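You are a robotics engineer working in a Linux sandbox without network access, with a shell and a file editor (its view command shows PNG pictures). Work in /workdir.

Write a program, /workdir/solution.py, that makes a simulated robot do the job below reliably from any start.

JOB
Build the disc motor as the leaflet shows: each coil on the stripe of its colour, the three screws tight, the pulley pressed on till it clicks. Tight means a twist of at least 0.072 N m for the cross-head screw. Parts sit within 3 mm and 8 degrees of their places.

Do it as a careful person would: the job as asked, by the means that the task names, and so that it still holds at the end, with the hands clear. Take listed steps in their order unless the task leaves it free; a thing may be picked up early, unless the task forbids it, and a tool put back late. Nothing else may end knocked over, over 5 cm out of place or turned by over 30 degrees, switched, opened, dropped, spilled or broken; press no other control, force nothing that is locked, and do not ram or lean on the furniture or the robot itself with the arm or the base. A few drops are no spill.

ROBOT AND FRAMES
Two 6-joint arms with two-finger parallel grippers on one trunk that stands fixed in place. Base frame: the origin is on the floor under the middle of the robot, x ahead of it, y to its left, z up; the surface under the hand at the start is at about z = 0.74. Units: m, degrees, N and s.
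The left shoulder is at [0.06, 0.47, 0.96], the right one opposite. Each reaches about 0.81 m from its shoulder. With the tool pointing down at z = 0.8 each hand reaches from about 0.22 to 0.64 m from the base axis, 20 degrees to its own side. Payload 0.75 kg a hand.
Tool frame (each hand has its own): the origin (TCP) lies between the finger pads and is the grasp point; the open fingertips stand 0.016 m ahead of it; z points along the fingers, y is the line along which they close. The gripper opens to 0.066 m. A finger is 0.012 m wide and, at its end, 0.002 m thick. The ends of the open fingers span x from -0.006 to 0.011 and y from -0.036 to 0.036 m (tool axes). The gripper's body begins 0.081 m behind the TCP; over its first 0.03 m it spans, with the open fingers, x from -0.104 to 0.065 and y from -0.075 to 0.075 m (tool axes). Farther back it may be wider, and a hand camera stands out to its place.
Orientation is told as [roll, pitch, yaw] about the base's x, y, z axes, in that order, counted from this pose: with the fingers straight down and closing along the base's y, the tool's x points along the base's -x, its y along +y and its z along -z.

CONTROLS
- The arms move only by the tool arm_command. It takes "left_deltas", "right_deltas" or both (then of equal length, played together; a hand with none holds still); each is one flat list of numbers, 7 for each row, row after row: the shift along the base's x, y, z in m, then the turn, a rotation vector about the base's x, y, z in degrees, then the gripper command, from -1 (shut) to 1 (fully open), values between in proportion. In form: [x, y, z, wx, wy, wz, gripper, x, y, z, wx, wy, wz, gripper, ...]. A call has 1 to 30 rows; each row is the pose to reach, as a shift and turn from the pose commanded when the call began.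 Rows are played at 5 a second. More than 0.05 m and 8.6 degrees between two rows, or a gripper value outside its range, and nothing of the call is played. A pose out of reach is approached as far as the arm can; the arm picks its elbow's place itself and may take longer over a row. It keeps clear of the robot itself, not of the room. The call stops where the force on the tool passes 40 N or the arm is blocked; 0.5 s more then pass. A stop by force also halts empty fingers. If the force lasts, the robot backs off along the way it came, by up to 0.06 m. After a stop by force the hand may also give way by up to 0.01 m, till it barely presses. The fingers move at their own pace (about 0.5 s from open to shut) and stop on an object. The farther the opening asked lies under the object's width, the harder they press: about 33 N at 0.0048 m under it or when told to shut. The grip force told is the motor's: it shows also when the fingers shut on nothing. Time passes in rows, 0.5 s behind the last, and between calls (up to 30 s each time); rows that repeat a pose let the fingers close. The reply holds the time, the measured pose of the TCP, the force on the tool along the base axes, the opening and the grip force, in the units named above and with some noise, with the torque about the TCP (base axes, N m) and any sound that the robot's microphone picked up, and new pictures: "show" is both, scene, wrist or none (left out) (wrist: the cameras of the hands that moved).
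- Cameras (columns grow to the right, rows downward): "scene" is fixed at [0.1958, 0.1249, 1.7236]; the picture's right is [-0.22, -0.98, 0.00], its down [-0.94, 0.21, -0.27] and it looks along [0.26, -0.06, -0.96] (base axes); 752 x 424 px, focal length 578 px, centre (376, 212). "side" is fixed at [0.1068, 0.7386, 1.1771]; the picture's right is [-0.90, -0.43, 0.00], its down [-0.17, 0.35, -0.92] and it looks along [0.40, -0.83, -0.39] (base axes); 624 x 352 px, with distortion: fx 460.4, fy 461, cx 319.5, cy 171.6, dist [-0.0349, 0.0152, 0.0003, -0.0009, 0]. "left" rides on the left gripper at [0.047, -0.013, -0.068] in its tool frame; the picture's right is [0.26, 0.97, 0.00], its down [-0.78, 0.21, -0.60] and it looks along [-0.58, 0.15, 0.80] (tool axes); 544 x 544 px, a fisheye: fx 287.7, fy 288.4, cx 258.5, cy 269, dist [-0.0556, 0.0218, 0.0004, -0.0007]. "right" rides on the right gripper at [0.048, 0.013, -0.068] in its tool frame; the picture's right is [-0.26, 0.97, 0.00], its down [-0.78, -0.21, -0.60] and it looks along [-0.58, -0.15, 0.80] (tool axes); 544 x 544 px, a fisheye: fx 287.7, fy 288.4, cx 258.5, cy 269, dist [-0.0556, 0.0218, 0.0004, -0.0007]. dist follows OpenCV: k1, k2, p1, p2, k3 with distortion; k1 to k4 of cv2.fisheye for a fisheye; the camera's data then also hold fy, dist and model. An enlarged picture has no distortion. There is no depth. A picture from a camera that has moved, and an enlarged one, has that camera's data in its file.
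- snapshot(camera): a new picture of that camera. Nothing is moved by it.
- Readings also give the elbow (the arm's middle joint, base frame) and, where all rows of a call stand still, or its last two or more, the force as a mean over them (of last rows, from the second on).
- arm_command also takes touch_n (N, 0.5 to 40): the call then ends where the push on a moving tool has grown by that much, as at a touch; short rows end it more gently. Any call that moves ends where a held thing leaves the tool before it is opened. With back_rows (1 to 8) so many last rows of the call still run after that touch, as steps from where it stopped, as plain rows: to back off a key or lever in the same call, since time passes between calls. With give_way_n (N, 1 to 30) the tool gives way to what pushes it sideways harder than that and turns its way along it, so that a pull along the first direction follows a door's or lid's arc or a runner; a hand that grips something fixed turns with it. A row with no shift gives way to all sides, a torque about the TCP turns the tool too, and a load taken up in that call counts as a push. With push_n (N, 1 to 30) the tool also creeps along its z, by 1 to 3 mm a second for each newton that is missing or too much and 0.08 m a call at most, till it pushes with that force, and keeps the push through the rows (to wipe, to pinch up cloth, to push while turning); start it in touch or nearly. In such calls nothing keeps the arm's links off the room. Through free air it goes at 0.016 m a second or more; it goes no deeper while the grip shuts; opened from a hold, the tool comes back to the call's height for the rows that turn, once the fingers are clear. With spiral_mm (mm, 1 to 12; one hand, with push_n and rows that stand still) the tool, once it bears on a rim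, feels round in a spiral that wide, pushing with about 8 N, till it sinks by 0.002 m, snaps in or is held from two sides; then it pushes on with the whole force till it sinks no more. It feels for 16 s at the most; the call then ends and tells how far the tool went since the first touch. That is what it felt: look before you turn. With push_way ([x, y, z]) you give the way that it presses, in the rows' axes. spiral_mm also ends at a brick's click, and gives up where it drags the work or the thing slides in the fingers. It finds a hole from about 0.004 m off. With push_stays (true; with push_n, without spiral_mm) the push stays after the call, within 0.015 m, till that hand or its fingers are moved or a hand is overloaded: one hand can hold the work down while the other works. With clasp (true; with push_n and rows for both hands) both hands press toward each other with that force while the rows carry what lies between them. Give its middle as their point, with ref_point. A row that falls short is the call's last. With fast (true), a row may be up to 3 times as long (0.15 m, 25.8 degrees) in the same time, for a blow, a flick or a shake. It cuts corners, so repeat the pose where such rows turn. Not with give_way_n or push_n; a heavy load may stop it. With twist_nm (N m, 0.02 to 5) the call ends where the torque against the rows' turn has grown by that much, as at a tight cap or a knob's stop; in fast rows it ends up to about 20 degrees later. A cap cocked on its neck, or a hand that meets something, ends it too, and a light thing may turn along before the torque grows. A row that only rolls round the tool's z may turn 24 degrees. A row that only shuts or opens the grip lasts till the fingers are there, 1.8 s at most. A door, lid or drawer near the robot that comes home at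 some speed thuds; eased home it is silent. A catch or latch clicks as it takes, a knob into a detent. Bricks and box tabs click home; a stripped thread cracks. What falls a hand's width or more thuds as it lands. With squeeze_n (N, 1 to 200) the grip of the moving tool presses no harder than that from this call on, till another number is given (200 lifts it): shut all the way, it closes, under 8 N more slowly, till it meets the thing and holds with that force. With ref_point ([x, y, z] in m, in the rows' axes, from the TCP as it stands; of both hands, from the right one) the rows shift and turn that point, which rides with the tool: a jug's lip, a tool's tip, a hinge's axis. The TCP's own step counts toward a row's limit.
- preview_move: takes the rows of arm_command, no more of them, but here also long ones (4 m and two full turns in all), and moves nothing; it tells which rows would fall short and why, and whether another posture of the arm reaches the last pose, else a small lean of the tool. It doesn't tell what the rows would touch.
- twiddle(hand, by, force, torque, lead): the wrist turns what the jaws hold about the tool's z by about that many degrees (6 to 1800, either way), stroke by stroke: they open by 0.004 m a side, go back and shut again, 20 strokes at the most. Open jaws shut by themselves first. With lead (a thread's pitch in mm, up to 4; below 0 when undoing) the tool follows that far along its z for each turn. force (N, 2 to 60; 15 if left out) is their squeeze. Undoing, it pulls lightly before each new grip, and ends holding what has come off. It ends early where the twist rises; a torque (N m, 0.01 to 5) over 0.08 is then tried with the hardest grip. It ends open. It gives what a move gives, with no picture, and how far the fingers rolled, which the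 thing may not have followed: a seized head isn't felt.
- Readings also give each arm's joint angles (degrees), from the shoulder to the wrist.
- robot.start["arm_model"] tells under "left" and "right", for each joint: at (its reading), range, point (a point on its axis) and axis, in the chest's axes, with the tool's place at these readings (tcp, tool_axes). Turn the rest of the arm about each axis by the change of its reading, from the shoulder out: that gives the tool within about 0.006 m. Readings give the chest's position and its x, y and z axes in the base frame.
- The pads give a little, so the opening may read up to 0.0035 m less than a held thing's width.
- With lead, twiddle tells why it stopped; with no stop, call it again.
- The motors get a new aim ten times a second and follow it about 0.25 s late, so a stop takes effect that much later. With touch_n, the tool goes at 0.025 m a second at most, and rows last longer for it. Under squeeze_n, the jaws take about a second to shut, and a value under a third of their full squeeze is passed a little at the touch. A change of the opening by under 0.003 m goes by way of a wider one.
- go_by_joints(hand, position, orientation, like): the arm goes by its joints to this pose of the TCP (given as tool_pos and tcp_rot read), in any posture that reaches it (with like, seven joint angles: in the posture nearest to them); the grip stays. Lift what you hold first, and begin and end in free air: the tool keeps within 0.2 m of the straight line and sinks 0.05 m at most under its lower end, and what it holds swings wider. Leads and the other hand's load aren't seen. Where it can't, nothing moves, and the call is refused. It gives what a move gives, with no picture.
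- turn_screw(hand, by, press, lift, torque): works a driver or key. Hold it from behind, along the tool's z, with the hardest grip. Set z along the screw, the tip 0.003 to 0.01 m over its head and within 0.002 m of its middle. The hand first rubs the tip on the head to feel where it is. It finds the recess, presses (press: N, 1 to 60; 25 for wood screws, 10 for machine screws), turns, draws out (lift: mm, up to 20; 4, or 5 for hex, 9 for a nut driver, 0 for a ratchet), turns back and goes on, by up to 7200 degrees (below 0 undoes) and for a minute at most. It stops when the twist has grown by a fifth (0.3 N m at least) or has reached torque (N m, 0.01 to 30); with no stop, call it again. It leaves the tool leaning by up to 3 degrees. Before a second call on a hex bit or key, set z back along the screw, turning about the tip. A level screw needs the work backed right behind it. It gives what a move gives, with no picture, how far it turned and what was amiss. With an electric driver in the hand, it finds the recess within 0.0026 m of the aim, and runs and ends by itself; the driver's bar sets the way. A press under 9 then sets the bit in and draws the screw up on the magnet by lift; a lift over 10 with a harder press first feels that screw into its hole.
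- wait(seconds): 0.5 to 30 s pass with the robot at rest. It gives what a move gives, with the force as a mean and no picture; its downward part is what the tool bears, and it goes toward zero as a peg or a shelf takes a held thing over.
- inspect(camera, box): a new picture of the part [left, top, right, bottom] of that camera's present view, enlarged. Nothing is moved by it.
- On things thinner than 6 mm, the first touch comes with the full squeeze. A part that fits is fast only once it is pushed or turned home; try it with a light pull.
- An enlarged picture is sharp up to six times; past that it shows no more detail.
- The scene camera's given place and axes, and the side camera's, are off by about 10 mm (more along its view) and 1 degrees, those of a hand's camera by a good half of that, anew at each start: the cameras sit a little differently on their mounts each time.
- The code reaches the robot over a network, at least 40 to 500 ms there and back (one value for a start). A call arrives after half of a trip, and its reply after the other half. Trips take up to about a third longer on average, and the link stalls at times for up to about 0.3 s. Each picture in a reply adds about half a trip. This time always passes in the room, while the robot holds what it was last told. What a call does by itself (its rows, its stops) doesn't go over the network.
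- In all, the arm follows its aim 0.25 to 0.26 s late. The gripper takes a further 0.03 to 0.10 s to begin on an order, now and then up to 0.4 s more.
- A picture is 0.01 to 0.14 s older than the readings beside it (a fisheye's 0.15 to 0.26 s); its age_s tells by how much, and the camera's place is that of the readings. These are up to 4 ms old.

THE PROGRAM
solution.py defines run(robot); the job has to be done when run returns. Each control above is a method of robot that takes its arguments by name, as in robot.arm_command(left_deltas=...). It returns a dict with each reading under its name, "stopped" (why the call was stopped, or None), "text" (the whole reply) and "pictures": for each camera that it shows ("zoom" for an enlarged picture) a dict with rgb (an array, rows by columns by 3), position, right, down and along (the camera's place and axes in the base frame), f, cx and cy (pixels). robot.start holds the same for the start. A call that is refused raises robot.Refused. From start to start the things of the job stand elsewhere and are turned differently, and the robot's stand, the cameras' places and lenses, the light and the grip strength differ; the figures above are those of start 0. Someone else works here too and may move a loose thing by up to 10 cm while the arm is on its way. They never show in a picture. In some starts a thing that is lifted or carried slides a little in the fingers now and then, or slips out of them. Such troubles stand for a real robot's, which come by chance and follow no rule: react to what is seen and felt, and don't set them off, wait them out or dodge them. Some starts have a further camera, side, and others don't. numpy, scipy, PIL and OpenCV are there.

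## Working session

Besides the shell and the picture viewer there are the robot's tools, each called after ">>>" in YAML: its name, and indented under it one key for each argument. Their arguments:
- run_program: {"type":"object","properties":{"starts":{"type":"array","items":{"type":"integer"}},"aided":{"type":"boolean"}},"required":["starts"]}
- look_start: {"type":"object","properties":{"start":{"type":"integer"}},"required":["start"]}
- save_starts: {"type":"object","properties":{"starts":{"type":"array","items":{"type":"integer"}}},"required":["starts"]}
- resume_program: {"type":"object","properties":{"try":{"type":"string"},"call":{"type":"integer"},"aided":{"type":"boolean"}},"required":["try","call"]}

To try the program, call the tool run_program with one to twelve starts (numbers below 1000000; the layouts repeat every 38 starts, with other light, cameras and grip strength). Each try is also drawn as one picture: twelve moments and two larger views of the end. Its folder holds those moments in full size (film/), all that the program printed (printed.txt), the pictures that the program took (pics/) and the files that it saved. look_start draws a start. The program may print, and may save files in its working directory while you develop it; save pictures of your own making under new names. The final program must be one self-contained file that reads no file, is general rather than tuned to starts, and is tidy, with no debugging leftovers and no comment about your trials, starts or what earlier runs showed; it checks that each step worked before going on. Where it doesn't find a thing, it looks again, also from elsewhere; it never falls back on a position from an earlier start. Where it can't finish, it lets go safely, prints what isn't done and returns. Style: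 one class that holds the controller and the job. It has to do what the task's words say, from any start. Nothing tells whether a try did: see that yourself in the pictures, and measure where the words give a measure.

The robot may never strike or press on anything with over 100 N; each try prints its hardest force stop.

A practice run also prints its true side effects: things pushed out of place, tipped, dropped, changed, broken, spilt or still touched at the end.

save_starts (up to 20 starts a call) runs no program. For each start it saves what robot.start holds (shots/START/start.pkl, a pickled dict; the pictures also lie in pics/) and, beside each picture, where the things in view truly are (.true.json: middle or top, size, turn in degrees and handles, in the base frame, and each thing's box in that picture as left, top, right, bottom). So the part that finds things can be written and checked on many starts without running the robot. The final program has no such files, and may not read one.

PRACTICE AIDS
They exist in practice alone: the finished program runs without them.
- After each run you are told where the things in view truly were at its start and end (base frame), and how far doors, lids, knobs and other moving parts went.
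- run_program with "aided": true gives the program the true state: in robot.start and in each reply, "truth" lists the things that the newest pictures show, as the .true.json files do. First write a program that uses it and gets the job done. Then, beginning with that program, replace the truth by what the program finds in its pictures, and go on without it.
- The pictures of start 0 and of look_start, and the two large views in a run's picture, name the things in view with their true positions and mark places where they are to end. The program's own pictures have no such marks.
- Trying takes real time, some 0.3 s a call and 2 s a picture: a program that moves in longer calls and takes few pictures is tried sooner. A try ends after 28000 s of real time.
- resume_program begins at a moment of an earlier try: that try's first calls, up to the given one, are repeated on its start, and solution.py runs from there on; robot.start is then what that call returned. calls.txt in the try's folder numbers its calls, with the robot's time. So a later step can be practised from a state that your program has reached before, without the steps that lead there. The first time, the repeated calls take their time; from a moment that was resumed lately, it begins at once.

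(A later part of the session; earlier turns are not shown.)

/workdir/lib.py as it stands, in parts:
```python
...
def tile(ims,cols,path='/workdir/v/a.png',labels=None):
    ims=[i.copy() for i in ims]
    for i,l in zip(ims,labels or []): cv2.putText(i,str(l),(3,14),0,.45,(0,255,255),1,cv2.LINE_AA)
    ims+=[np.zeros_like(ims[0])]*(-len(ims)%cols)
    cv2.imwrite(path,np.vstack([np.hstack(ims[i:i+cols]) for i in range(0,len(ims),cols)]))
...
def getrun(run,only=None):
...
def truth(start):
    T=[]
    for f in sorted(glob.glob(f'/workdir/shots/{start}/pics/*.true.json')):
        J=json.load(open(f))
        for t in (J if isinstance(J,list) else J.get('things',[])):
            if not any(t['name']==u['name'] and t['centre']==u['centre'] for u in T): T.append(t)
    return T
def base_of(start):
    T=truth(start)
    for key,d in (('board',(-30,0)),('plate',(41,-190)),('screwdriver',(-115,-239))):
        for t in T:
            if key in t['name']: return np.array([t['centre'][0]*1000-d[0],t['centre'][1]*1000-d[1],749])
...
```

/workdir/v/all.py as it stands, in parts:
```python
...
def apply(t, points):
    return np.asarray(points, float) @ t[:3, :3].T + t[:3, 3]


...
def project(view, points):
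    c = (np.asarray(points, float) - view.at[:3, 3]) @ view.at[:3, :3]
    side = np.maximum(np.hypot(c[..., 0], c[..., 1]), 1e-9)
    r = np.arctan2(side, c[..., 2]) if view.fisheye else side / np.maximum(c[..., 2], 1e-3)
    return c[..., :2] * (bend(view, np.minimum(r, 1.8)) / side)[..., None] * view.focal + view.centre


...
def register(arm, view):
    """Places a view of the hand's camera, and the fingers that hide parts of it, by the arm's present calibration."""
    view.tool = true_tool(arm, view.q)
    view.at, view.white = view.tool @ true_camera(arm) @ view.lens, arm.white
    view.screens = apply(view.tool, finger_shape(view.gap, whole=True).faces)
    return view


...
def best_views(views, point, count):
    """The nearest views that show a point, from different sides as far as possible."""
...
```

```bash
cd /workdir && cat x8.py; python3 - <<'EOF'
exec(open('lib.py').read())
L=getrun('027_start0',(1,))
for c in L.calls:
    if 'twist_nm' in c[2]: print(c[0],c[2]['twist_nm'],c[3]['right_finger_force'],c[3]['stopped'])
EOF
cat runs/027_start0/printed.txt | tail -5; tail -42 runs/027_start0/notes.txt | grep -v roll | cut -c1-200 | tail
```

```text
exec(open('/workdir/x5.py').read().split('def experiment')[0])
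def experiment(d):
    arm=d.arms[0]; seat=d.seat; entry=15.7; mouth=apply(seat,UP*(entry-10))
    for k in range(10):
        point=apply(arm.hold,UP*-10); off=polar(2.5,k*72+k//5*36)
        rot=tool_of(arm)[:3,:3]; rot=swing((rot@arm.hold[:3,:3])[:,2],UP)@rot
        d.glide(arm,pose(rot,mouth+off+UP*4-rot@point))
        d.settle(arm,point,mouth+off,1,(2,7),3)
        miss=d.dip(arm,point,mouth-UP*2)-UP*2
        d.sight_hold(arm); point=apply(arm.hold,UP*-10)
        t0=d.t; d.note('TRIAL',k,'before', apply(tool_of(arm),point)-mouth)
        if miss[2]>-1.5:
          if k%2==0:
            r=d.send(arm,[arm.aim]*3,[arm.opening]*3,push_n=4,spiral_mm=4,push_way=[0,0,-1])
            d.note('  spiral', d.t-t0,apply(tool_of(arm),point)-mouth, txt(r)[-2:])
          else:
            q=joints(arm,arm.read); a0=q+arm.sag+np.radians([0,1.6,0,0,0,0]); aims=[]
            for i in range(30):
                rad=(1.5+3.5*i/29)/190; a=a0.copy(); a[3]+=rad*math.cos(i*.75)/math.sin(q[4]); a[4]+=rad*math.sin(i*.75); a[5]-=(a[3]-a0[3])*math.cos(q[4]); aims.append(frames(arm,a)[0])
            r=d.send(arm,aims,[0]*30)
            d.note('  wiggle', d.t-t0,apply(tool_of(arm),point)-mouth, np.array(r['right_wrist_force']))
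        d.take_over(arm)
        d.glide(arm,shifted(tool_of(arm),UP*(mouth[2]+6-apply(tool_of(arm),point)[2])))
        d.sight_hold(arm)
437 0.04 0.2 None
441 0.04 33.2 None
444 0.07 0.2 None
448 0.07 32.9 stopped in row 3 (right hand): the torque grew by the amount asked; the commanded pose is now the measured one
452 0.1 0.0 None
457 0.1 32.8 None
460 0.14 0.0 None
464 0.14 33.1 None
467 0.18 0.0 None
472 0.18 33.2 None
475 0.24 0.1 None
480 0.24 33.1 None
483 0.32 0.1 None
488 0.32 33.3 None
[{'name': 'cross-head screw', 'centre': [0.448, -0.126, 0.809], 'size': [0.009, 0.009, 0.02], 'yaw': -71.0, 'tilt': 0, 'foot_top_z': [0.799, 0.819]}, {'name': 'cross-head screw', 'centre': [0.292, -0.244, 0.75], 'size': [0.009, 0.009, 0.02], 'yaw': 2.0, 'tilt': 0, 'foot_top_z': [0.74, 0.76]}, {'name': 'stubby screwdriver', 'centre': [0.365, -0.309, 0.797], 'size': [0.095, 0.036, 0.033], 'yaw': -84.0, 'tilt': 83, 'foot_top_z': [0.748, 0.847], 'handles': [[0.365, -0.305, 0.823]]}]
[{'name': 'cross-head screw', 'centre': [0.448, -0.126, 0.809], 'size': [0.009, 0.009, 0.02], 'yaw': -77.0, 'tilt': 0, 'foot_top_z': [0.799, 0.819]}, {'name': 'cross-head screw', 'centre': [0.292, -0.244, 0.75], 'size': [0.009, 0.009, 0.02], 'yaw': 2.0, 'tilt': 0, 'foot_top_z': [0.74, 0.76]}, {'name': 'stubby screwdriver', 'centre': [0.365, -0.309, 0.797], 'size': [0.095, 0.036, 0.033], 'yaw': -84.0, 'tilt': 83, 'foot_top_z': [0.748, 0.847], 'handles': [[0.365, -0.305, 0.823]]}]
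real 172 cpu 0
469 t573      settle [ 0.06 -1.49 -3.34] [1.17 0.   0.35] [-0.06  0.66  0.  ] [1. 1. 1.]
470 t574      settle [ 0.35 -1.28 -2.06] [1.21 0.   0.52] [0.35 0.05 0.  ] [1.9 1.  1. ]
474 t580 TWIST 0.24
477 t584      settle [ 0.13 -1.17 -2.39] [0.98 0.   0.28] [-0.03  0.3   0.  ] [1. 1. 1.]
478 t585      settle [ 0.75 -0.8  -2.31] [1.1  0.   0.69] [0.68 0.8  1.65] [1.9  1.15 1.  ]
482 t590 TWIST 0.32
485 t594      settle [-0.56 -0.47 -2.57] [0.38 0.   0.5 ] [ 0.   -0.03 -0.  ] [1. 1. 1.]
486 t596      settle [ 0.34  0.3  -1.73] [0.35 0.   0.94] [-0.    0.63  0.91] [1.   1.15 1.  ]
491 t601 screw 0.16 [-0.67 -0.99 -0.44] 0.34 140 [ 0.13 -0.18  5.31] [0.11 0.1  0.2  0.24 0.25 0.34 0.33 0.31]
491 t601 CHECKPOINT tight
```

```bash
cd /workdir && python3 - <<'EOF'
exec(open('lib.py').read())
ims=[];labs=[]
for run in ('029_start0','029_start2','029_start9','029_start1'):
    L=getrun(run,range(38))
    p=apply(L.base,(-115,-238,50))
    V=best_views([register(v.arm,v) for v in L.views],p,4)
    for v in V:
        c=project(v,p); h=v.focal[0]*70/np.linalg.norm(p-v.at[:3,3]); sc=200/h
        ims.append(cv2.warpAffine(((v.raw[...,::-1]/255.)**.7*255).astype('u1'),np.array([[sc,0,200-c[0]*sc],[0,sc,200-c[1]*sc]]),(400,400),flags=cv2.INTER_CUBIC)); labs.append('%s %d'%(run[-2:],v.n))
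tile(ims[:12],4,labels=labs)
print(L.arms[0].links, L.arms[0].shoulder)
for s in range(26):
    for t in truth(s):
        if 'driver' in t['name']: print(s,(np.array(t['centre'])*1000-base_of(s)).round(),t['size'],t['yaw'],t['tilt'],t.get('foot_top_z'),(np.array(t['handles'][0])*1000-base_of(s)).round() if 'handles' in t else None)
EOF
```

```text
[305.82 300.02 199.82] [  60.  -469.9  960. ]
1 [-115. -239.   48.] [0.095, 0.036, 0.033] -84.0 83 [0.748, 0.847] [-115. -235.   74.]
2 [-115. -239.   48.] [0.095, 0.036, 0.033] -84.0 83 [0.748, 0.847] [-115. -235.   74.]
3 [-115. -238.   48.] [0.095, 0.036, 0.033] -84.0 83 [0.748, 0.847] [-115. -235.   74.]
5 [-115. -239.   48.] [0.095, 0.036, 0.033] -84.0 83 [0.748, 0.847] [-115. -235.   74.]
6 [-115. -239.   48.] [0.095, 0.036, 0.033] -84.0 83 [0.748, 0.847] [-115. -235.   74.]
7 [-115. -239.   48.] [0.095, 0.036, 0.033] -84.0 83 [0.748, 0.847] [-115. -235.   74.]
8 [-115. -239.   48.] [0.095, 0.036, 0.033] -84.0 83 [0.748, 0.847] [-115. -235.   74.]
9 [-115. -238.   48.] [0.095, 0.036, 0.033] -84.0 83 [0.748, 0.847] [-115. -235.   74.]
10 [-115. -239.   48.] [0.095, 0.036, 0.033] -84.0 83 [0.748, 0.847] [-115. -235.   74.]
11 [-115. -239.   48.] [0.095, 0.036, 0.033] -84.0 83 [0.748, 0.847] [-115. -235.   74.]
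12 [-115. -239.   48.] [0.095, 0.036, 0.033] -84.0 83 [0.748, 0.847] [-115. -235.   74.]
13 [-115. -239.   48.] [0.095, 0.036, 0.033] -83.0 83 [0.748, 0.847] [-115. -235.   74.]
14 [-115. -239.   48.] [0.095, 0.036, 0.033] -84.0 83 [0.748, 0.847] [-115. -235.   74.]
15 [-115. -238.   48.] [0.095, 0.036, 0.033] -84.0 83 [0.748, 0.847] [-115. -235.   74.]
17 [-115. -238.   48.] [0.095, 0.036, 0.033] -84.0 83 [0.748, 0.847] [-115. -235.   74.]
18 [-115. -238.   48.] [0.095, 0.036, 0.033] -83.0 83 [0.748, 0.847] [-115. -235.   74.]
19 [-115. -238.   48.] [0.095, 0.036, 0.033] -83.0 83 [0.748, 0.847] [-115. -235.   74.]
20 [-115. -239.   48.] [0.095, 0.036, 0.033] -84.0 83 [0.748, 0.847] [-115. -235.   74.]
21 [-115. -239.   48.] [0.095, 0.036, 0.033] -83.0 83 [0.748, 0.847] [-115. -235.   74.]
22 [-115. -239.   48.] [0.095, 0.036, 0.033] -84.0 83 [0.748, 0.847] [-115. -235.   74.]
24 [-115. -239.   48.] [0.095, 0.036, 0.033] -84.0 83 [0.748, 0.847] [-115. -235.   74.]
25 [-115. -239.   48.] [0.095, 0.036, 0.033] -83.0 83 [0.748, 0.847] [-115. -235.   74.]
```

View /workdir/v/a.png

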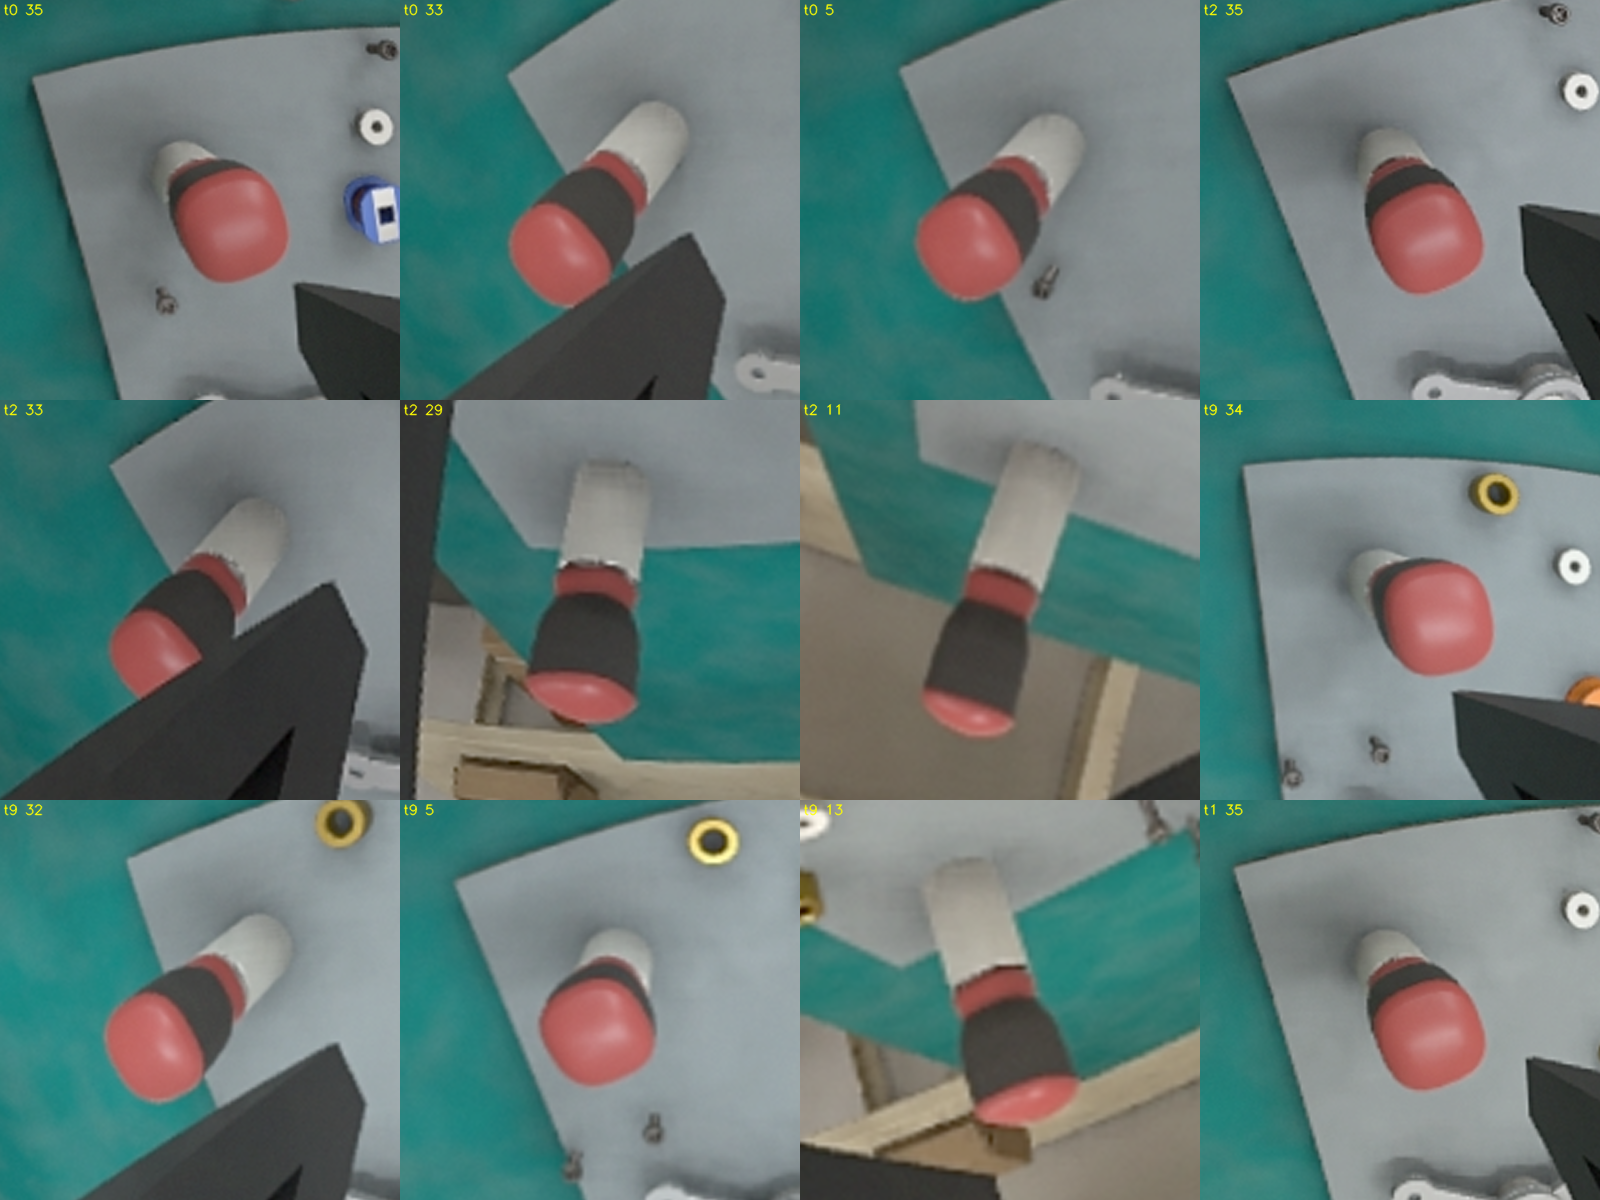

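```bash
cd /workdir; ls; wc -l src/*; cat mk.sh; cat src/a_geom.py src/b_view.py
```

```text
bp.pkl
bp2.pkl
cal006.pkl
dev.py
ed.py
fz.pkl
lay.py
lib.py
mk.sh
mont.py
old
pics
runs
sh.py
shots
solution.py
src
start0
v
x1.py
x10.py
x2.py
x3.py
x4.py
x5.py
x6.py
x7.py
x8.py
x9.py
xh.py
   103 src/a_geom.py
   295 src/b_view.py
   125 src/c_arm.py
   116 src/d_kit.py
    65 src/e_room.py
   105 src/e_set.py
   223 src/f_find.py
   177 src/m_motion.py
   161 src/n_look.py
   118 src/o_plan.py
    66 src/p_take.py
   142 src/q_put.py
   110 src/r_finish.py
    57 src/s_job.py
     2 src/z_run.py
  1865 total
#!/bin/bash
# mk.sh experiment.py [resume state]  |  mk.sh final
cd /workdir
if [ "$1" = final ]; then cat src/[a-z]_*.py > solution.py; else
{ cat src/[a-y]_*.py; if [ -n "$2" ]; then echo "RESUME='/workdir/runs/$2'"; else echo "RESUME=None"; fi; cat dev.py xh.py $1; } > solution.py; fi
python3 -c "import ast;ast.parse(open('solution.py').read())"
"""Builds the disc motor of the leaflet with two soft-jointed arms and the cameras on their hands.

Lengths are in mm, angles in degrees (those of joints in radians); poses are 4 x 4 matrices.
"""
import math
from itertools import product
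from types import SimpleNamespace as Record

import cv2
import numpy as np
from scipy.optimize import least_squares
from scipy.spatial import ConvexHull, cKDTree
from scipy.spatial.transform import Rotation

# ---------------------------------------------------------------------------------------------------- geometry

X, Y, UP = np.eye(3)


def unit(v):
    v = np.asarray(v, float)
    return v / np.maximum(np.linalg.norm(v, axis=-1, keepdims=True), 1e-12)


def span(a, b):
    """The level distance between two points."""
    return math.hypot(a[0] - b[0], a[1] - b[1])


def turn(axis, degrees):
    return cv2.Rodrigues(unit(axis) * math.radians(degrees))[0]


def pose(rot=None, at=(0, 0, 0)):
    out = np.eye(4)
    if rot is not None:
        out[:3, :3] = rot
    out[:3, 3] = at
    return out


def spun(degrees, at=(0, 0, 0)):
    return pose(turn(UP, degrees), at)


def inv(t):
    return pose(t[:3, :3].T, -t[:3, :3].T @ t[:3, 3])


def apply(t, points):
    return np.asarray(points, float) @ t[:3, :3].T + t[:3, 3]


def shifted(t, by):
    return pose(t[:3, :3], t[:3, 3] + by)


def nudge(t, d):
    """The pose shifted by d[:3] and turned about its own origin by the rotation vector d[3:] (radians)."""
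    return pose(cv2.Rodrigues(np.array(d[3:], float))[0] @ t[:3, :3], t[:3, 3] + d[:3])


def offset(a, b):
    """The six numbers d for which nudge(b, d) is a."""
    return np.r_[a[:3, 3] - b[:3, 3], Rotation.from_matrix(a[:3, :3] @ b[:3, :3].T).as_rotvec()]


def angle(a, b):
    return math.degrees(math.acos(np.clip(unit(a) @ unit(b), -1, 1)))


def swing(a, b):
    """The least rotation that takes direction a to direction b."""
    axis = np.cross(unit(a), unit(b))
    return turn(axis if np.linalg.norm(axis) > 1e-9 else np.cross(a, (0.3, 0.8, 0.5)), angle(a, b))


def heading(v):
    return math.degrees(math.atan2(v[1], v[0]))


def polar(radius, degrees, z=0.0):
    return np.array([radius * math.cos(math.radians(degrees)), radius * math.sin(math.radians(degrees)), z])


def wrap(degrees, period=360.0):
    return (degrees + period / 2) % period - period / 2


def ramp(x, lo, hi):
    return np.clip((x - lo) / (hi - lo), 0, 1)


def grid_of(x, y, z):
    return np.stack(np.broadcast_arrays(x[:, None], y[None], z), -1).astype(float)


def firmness(shift, degrees, axes=np.eye(3)):
    """Information matrix of a pose that is known to these spreads (one number, or one for each of the axes)."""
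    both = np.kron(np.eye(2), axes)
    return both @ np.diag(np.r_[np.ones(3) / np.square(shift), np.ones(3) / np.square(np.radians(degrees))]) @ both.T


# ---------------------------------------------------------------------------------------------------- pictures

ANY, RED, YELLOW, BLUE, ORANGE, BRASS, DARK, WIRE, PLAIN, GREEN = range(10)


def make_view(picture, white):
    """A picture with its lens, the told place of its camera and the believed one. White is the board's colour."""
    u, _, vt = np.linalg.svd(np.c_[picture["right"], picture["down"], picture["along"]])
    told = pose(u @ vt, np.array(picture["position"]) * 1000)
    rgb = np.array(picture["rgb"], np.float32)
    return Record(rgb=cv2.GaussianBlur(rgb, (0, 0), 0.8), told=told, at=told, white=white, screens=np.zeros((0, 3, 3)),
                  focal=np.array([picture["f"], picture.get("fy", picture["f"])], float),
                  centre=np.array([picture["cx"], picture["cy"]], float) - 0.5, size=np.array(rgb.shape[1::-1]),
                  fisheye=picture.get("model") == "fisheye", dist=np.r_[picture.get("dist", []), np.zeros(4)][:4])


def view_with(view, **changes):
    return Record(**{**vars(view), **changes})


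def bend(view, r):
    k, square = view.dist, r * r
    return r * (1 + square * (k[0] + square * (k[1] + square * (k[2] + square * k[3])))) if view.fisheye else r


def project(view, points):
    c = (np.asarray(points, float) - view.at[:3, 3]) @ view.at[:3, :3]
    side = np.maximum(np.hypot(c[..., 0], c[..., 1]), 1e-9)
    r = np.arctan2(side, c[..., 2]) if view.fisheye else side / np.maximum(c[..., 2], 1e-3)
    return c[..., :2] * (bend(view, np.minimum(r, 1.8)) / side)[..., None] * view.focal + view.centre


def rays(view, pixels):
    q = (np.asarray(pixels, float) - view.centre) / view.focal
    r = seen = np.maximum(np.linalg.norm(q, axis=-1), 1e-9)
    for _ in range(5):
        r = r * seen / bend(view, r)
    theta = r if view.fisheye else np.arctan(r)
    return np.concatenate([q * (np.sin(theta) / seen)[..., None], np.cos(theta)[..., None]], -1) @ view.at[:3, :3].T


def on_level(view, pixels, z):
    d = rays(view, pixels)
    return view.at[:3, 3] + d * ((z - view.at[2, 3]) / np.minimum(d[..., 2], -1e-3))[..., None]


def in_frame(view, pixels, margin=4):
    inside = np.all((pixels >= margin) & (pixels <= view.size - 1 - margin), axis=-1)
    if view.fisheye:
        inside &= np.linalg.norm(pixels - view.centre, axis=-1) < view.focal[0] - margin
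    return inside


def sample(image, pixels):
    """The image's values at a two-dimensional array of pixels."""
    return cv2.remap(image, np.asarray(pixels, np.float32), None, cv2.INTER_LINEAR, borderMode=cv2.BORDER_REPLICATE)


def suits(rgb, paint):
    """How well colours (1 is the board's grey) suit a paint, from 0 to 1."""
    r, g, b = rgb[..., 0], rgb[..., 1], rgb[..., 2]
    top = np.maximum(np.maximum(r, g), b) + 0.05
    if paint == RED:
        return ramp((r - g) / top, 0.2, 0.42) * ramp((g - b) / top, 0.22, 0.1)
    if paint == YELLOW:
        return ramp((g - b) / top, 0.15, 0.4) * ramp(g / (r + 0.02), 0.62, 0.72) * ramp(r / (g + 0.02), 0.8, 0.95)
    if paint == BLUE:
        return ramp((b - g) / top, 0.12, 0.3) * ramp((b - r) / top, 0.2, 0.4)
    if paint == ORANGE:
        return ramp((r - g) / top, 0.22, 0.36) * ramp((g - b) / top, 0.12, 0.22)
    if paint == BRASS:
        return ramp((g - b) / top, 0.15, 0.35)
    if paint == DARK:
        return ramp(top, 0.95, 0.65) * ramp((g - r) / top, 0.45, 0.25)
    if paint == WIRE:
        return ramp((g - b) / top, 0.05, 0.2) * ramp((r - g) / top, 0.05, 0.22)
    if paint == PLAIN:
        return ramp((top - np.minimum(np.minimum(r, g), b)) / top, 0.42, 0.25)
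    if paint == GREEN:
        return ramp((g - r) / top, 0.3, 0.5) * ramp((b - r) / top, 0.2, 0.4) * ramp((b - g) / top, 0.25, 0.1)
    return np.ones_like(r)


# ---------------------------------------------------------------------------------------------------- shapes


def ring(radius, z, n=32, at=(0, 0), half=(99, 99)):
    """Points on a level circle, cut off by a rectangle of the given half sizes."""
    a = np.arange(n) * 2 * np.pi / n
    way = np.c_[np.cos(a), np.sin(a)]
    reach = np.minimum(radius, (np.array(half) / np.maximum(abs(way), 1e-9)).min(1))
    return np.c_[at[:2] + reach[:, None] * way, np.full(n, float(z))]


def oblong(x0, x1, y0, y1, z):
    return np.array([[x0, y0, z], [x1, y0, z], [x1, y1, z], [x0, y1, z]], float)


def surface(faces=(), paint=ANY):
    """A shape: painted triangles, and edges with the normals and paints of the faces on their two sides."""
    faces = np.reshape(faces, (-1, 3, 3))
    faces = faces[np.linalg.norm(np.cross(faces[:, 1] - faces[:, 0], faces[:, 2] - faces[:, 0]), axis=1) > 1e-6]
    return Record(faces=faces, paint=np.full(len(faces), paint), ends=np.zeros((0, 2, 3)), normals=np.zeros((0, 2, 3)),
                  sides=np.zeros((0, 2), int), sharp=np.zeros(0, bool))


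def edges(a, b, normals, sides, sharp):
    keep, out = np.linalg.norm(a - b, axis=1) > 1e-6, surface()
    out.ends, out.normals = np.stack([a, b], 1)[keep], np.stack(normals, 1)[keep]
    out.sides, out.sharp = np.tile(sides, (keep.sum(), 1)), np.broadcast_to(sharp, keep.shape)[keep]
    return out


def joined(*shapes):
    return Record(**{key: np.concatenate([getattr(s, key) for s in shapes]) for key in vars(shapes[0])})


def placed(shape, t):
    return Record(**{**vars(shape), "faces": apply(t, shape.faces), "ends": apply(t, shape.ends),
                     "normals": shape.normals @ t[:3, :3].T})


def loft(rings, paints, quiet=()):
    """Rings run anticlockwise, from the underside round the outside to the top; quiet ones show only in outline."""
    v = np.array(rings, float)
    w = np.roll(v, -1, axis=1)
    normal = unit(np.cross(w[1:] - v[:-1], v[1:] - w[:-1]))
    paints, pieces = np.broadcast_to(paints, len(v) - 1), []
    for k, paint in enumerate(paints):
        pieces.append(surface([np.stack([v[k], w[k], w[k + 1]], 1), np.stack([v[k], w[k + 1], v[k + 1]], 1)], paint))
        before = np.roll(normal[k], 1, axis=0)
        crease = (before * normal[k]).sum(1)
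        if crease.min() < 0.99999:
            pieces.append(edges(v[k], v[k + 1], (before, normal[k]), (paint, paint), crease < 0.5))
    for k in range(len(v)):
        lo, hi = max(k - 1, 0), min(k, len(v) - 2)
        pieces.append(edges(v[k], w[k], (normal[hi], normal[lo]), (paints[hi], paints[lo]), k not in quiet))
    return joined(*pieces)


def lathe(profile, paints, n=32, at=(0, 0), quiet=(0,)):
    return loft([ring(r, z, n, at) for r, z in profile], paints, quiet)


def block(x0, x1, y0, y1, z0, z1, paint=ANY):
    x, y = (x0 + x1) / 2, (y0 + y1) / 2
    return loft([oblong(x, x, y, y, z0), oblong(x0, x1, y0, y1, z0), oblong(x0, x1, y0, y1, z1), oblong(x, x, y, y, z1)],
                paint)


def mark(v, paint, around):
    """A flat four-cornered mark on a surface that faces up."""
    up = np.tile(UP, (4, 1))
    return joined(surface([v[[0, 1, 2]], v[[0, 2, 3]]], paint), edges(v, np.roll(v, -1, 0), (up, up), (paint, around), True))


def outline(shape, eye, step):
    """Points about a step apart on the edges that an eye may see, as edge numbers and shares of their length."""
    sight = unit(eye - shape.ends.mean(1))
    facing = np.einsum("ikj,ij->ik", shape.normals, sight)
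    used = np.flatnonzero((facing[:, 0] * facing[:, 1] < 0) | (shape.sharp & (facing.min(1) > 0.08)))
    length = np.linalg.norm(np.cross(shape.ends[used, 1] - shape.ends[used, 0], sight[used]), axis=1)
    run = np.r_[0, np.cumsum(length)]
    marks = np.arange(step / 2, run[-1], step)
    k = np.searchsorted(run, marks) - 1
    return used[k], (marks - run[k]) / length[k]


def cast(faces, eye, ways):
    """For each ray from the eye, the distance to the first face that it meets, and that face's number."""
    a, b, c = (faces[:, k] - eye for k in range(3))
    normal = np.cross(b - a, c - a)
    level = (a * normal).sum(1)
    front = np.flatnonzero(level < 0)
    a, b, c, normal, level = a[front], b[front], c[front], normal[front], level[front]
    inside = np.ones((len(ways), len(front)), bool)
    for p, q in ((a, b), (b, c), (c, a)):
        inside &= ways.astype(np.float32) @ unit(np.cross(p, q)).T.astype(np.float32) <= 1e-7
    i, j = np.nonzero(inside)
    reach = level[j] / np.minimum((ways[i] * normal[j]).sum(1), -1e-12)
    order = np.argsort(-reach)
    far, hit = np.full(len(ways), np.inf), np.zeros(len(ways), int)
    far[i[order]], hit[i[order]] = reach[order], front[j[order]]
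    return far, hit


def unhidden(faces, eye, points):
    far = np.linalg.norm(points - eye, axis=1)
    return cast(faces, eye, (points - eye) / far[:, None])[0] > far - 0.6


# ---------------------------------------------------------------------------------------------------- fitting


def trace(shape, at, view, search, count):
    """Points on the edges of a shape as a view should show them, each with the steps in colour found across it."""
    eye = apply(inv(at), view.at[:3, 3])
    edge, share = outline(shape, eye, 0.5)
    along = shape.ends[edge, 1] - shape.ends[edge, 0]
    local = shape.ends[edge, 0] + share[:, None] * along
    pixels = project(view, apply(at, local))
    keep = np.flatnonzero(in_frame(view, pixels))
    keep = keep[np.linspace(0, len(keep) - 1, min(len(keep), int(1.6 * count))).astype(int)]
    keep = keep[unhidden(np.r_[shape.faces, apply(inv(at), view.screens)], eye, local[keep])]
    if len(keep) < 8:
        return None
    edge, local, pixels = edge[keep], local[keep], pixels[keep]
    along = unit(project(view, apply(at, local + 0.05 * unit(along[keep]))) - pixels)
    across = np.c_[along[:, 1], -along[:, 0]]
    steps = np.arange(-search - 4, search + 5)
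    grid = pixels[:, None] + steps[None, :, None] * across[:, None]
    profile = sum(sample(view.rgb, grid + k * along[:, None]) for k in (-1.5, 0, 1.5)) / 3
    slope = (profile[:, 2:] - profile[:, :-2]) / np.sqrt((profile[:, 1:-1].mean(2, keepdims=True) + 25) / 125)
    grey = slope.mean(2)
    step = np.sqrt(grey ** 2 + 2 * ((slope - grey[..., None]) ** 2).mean(2))
    left, mid, right = step[:, 2:-4], step[:, 3:-3], step[:, 4:-2]
    peak = (mid >= left) & (mid > right)
    found = steps[4:-4] + np.where(peak, 0.5 * (left - right) / np.minimum(left - 2 * mid + right, -1e-6), 0)
    strength = np.where(peak, mid ** 2 / (mid ** 2 + 64), 0)
    sides = np.where(np.einsum("ikj,ij->ik", shape.normals[edge], eye - local) > 0, shape.sides[edge], ANY)
    odds = np.ones_like(strength)
    for k, part in enumerate((profile[:, 7:-1], profile[:, 1:-7])):
        for paint in set(sides[:, k]) - {ANY}:
            odds[sides[:, k] == paint] *= suits(part[sides[:, k] == paint] / view.white, paint)
    return Record(view=view, edge=edge, share=share[keep], local=local, pixels=pixels, across=across, found=found,
                  search=search, strength=strength * (0.15 + 0.85 * odds))


def pulls(traced, at, spread):
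    """How strongly each step in colour draws its point when the shape is at this pose, and how far off it is."""
    moved = ((project(traced.view, apply(at, traced.local)) - traced.pixels) * traced.across).sum(1)
    miss = traced.found - moved[:, None]
    return traced.strength * np.exp(-0.5 * (miss / spread) ** 2), miss


def slopes(traced, at):
    points = apply(at, traced.local)
    moved = project(traced.view, points + 0.01 * np.r_[np.zeros((1, 3)), np.eye(3)][:, None])
    d = ((moved[1:] - moved[0]) * traced.across).sum(2).T * 100
    return np.c_[d, np.cross(points - at[:3, 3], d)]


def fit(shape, guess, views, firm, searches, count=200, prior=None):
    """The pose at which a shape's edges lie on those in the views, held by a prior. Searches tells, pass by pass,
    how many mm from the guess they are looked for."""
    at, prior = guess, guess if prior is None else prior
    for search in searches:
        traces = [trace(shape, at, view, int(np.clip(search * view.focal[0] / np.linalg.norm(at[:3, 3] - view.at[:3, 3]), 3, 60)),
                        count) for view in views]
        traces = [t for t in traces if t]
        if not traces:
            return Record(at=guess, score=0.0, count=0, info=np.zeros((6, 6)))
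        rates = [slopes(t, at) for t in traces]
        for share in np.geomspace(1 / 2, 1 / 7, 6):
            info, push = np.zeros((6, 6)), np.zeros(6)
            for traced, rate in zip(traces, rates):
                spread = max(0.8, traced.search * share)
                pull, miss = pulls(traced, at, spread)
                total = pull.sum(1)
                weighted = rate.T / (total + 0.15) * min(1.0, 120 / len(total)) / spread ** 2
                info += weighted * total @ rate
                push += weighted @ (pull * miss).sum(1)
            at = nudge(at, np.linalg.solve(info + firm, push + firm @ offset(prior, at)))
    support = np.concatenate([pulls(t, at, max(1.0, t.search / 7))[0].max(1) for t in traces])
    return Record(at=at, score=support.mean(), count=len(support), info=info)


def likeness(shape, at, view):
    """How well the colours in a view suit a shape's paints inside its outline, and stop there."""
    pixels = project(view, apply(at, shape.faces[:, 0]))
    middle, half = (pixels.max(0) + pixels.min(0)) / 2, np.ptp(pixels, axis=0) * 0.6
    pixels = middle + half * grid_of(np.linspace(-1, 1, 20), np.linspace(-1, 1, 20), 0)[..., :2]
    rgb, ways = sample(view.rgb, pixels).reshape(-1, 3) / view.white, rays(view, pixels).reshape(-1, 3)
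    far, hit = cast(apply(at, shape.faces), view.at[:3, 3], ways)
    seen = cast(view.screens, view.at[:3, 3], ways)[0] >= np.minimum(far, np.linalg.norm(at[:3, 3] - view.at[:3, 3]))
    good, count = 0.0, 10.0
    for paint in set(shape.paint) - {ANY}:
        inside, suited = seen & np.isfinite(far) & (shape.paint[hit] == paint), suits(rgb, paint)
        good += suited[inside].sum()
        count += inside.sum() + suited[seen & np.isinf(far)].sum() * (paint not in (PLAIN, DARK))
    return good / count


def best_fit(shape, guesses, views, firm, searches, count=200, colours=False):
    """Fits many guesses roughly, and fewer and fewer of them more finely. With colours, likeness counts as well."""
    tries = [Record(prior=guess, at=guess) for guess in guesses]
    for search in searches:
        rough = count if search == searches[-1] else count // 2
        for one in tries:
            vars(one).update(vars(fit(shape, one.at, views, firm, (search,), rough, one.prior)))
            if colours and views:
                one.score = (one.score + np.mean([likeness(shape, one.at, view) for view in views])) / 2
        tries = sorted(tries, key=lambda one: -one.score)[:max(2, len(tries) // 2)]
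    return tries[0]
```

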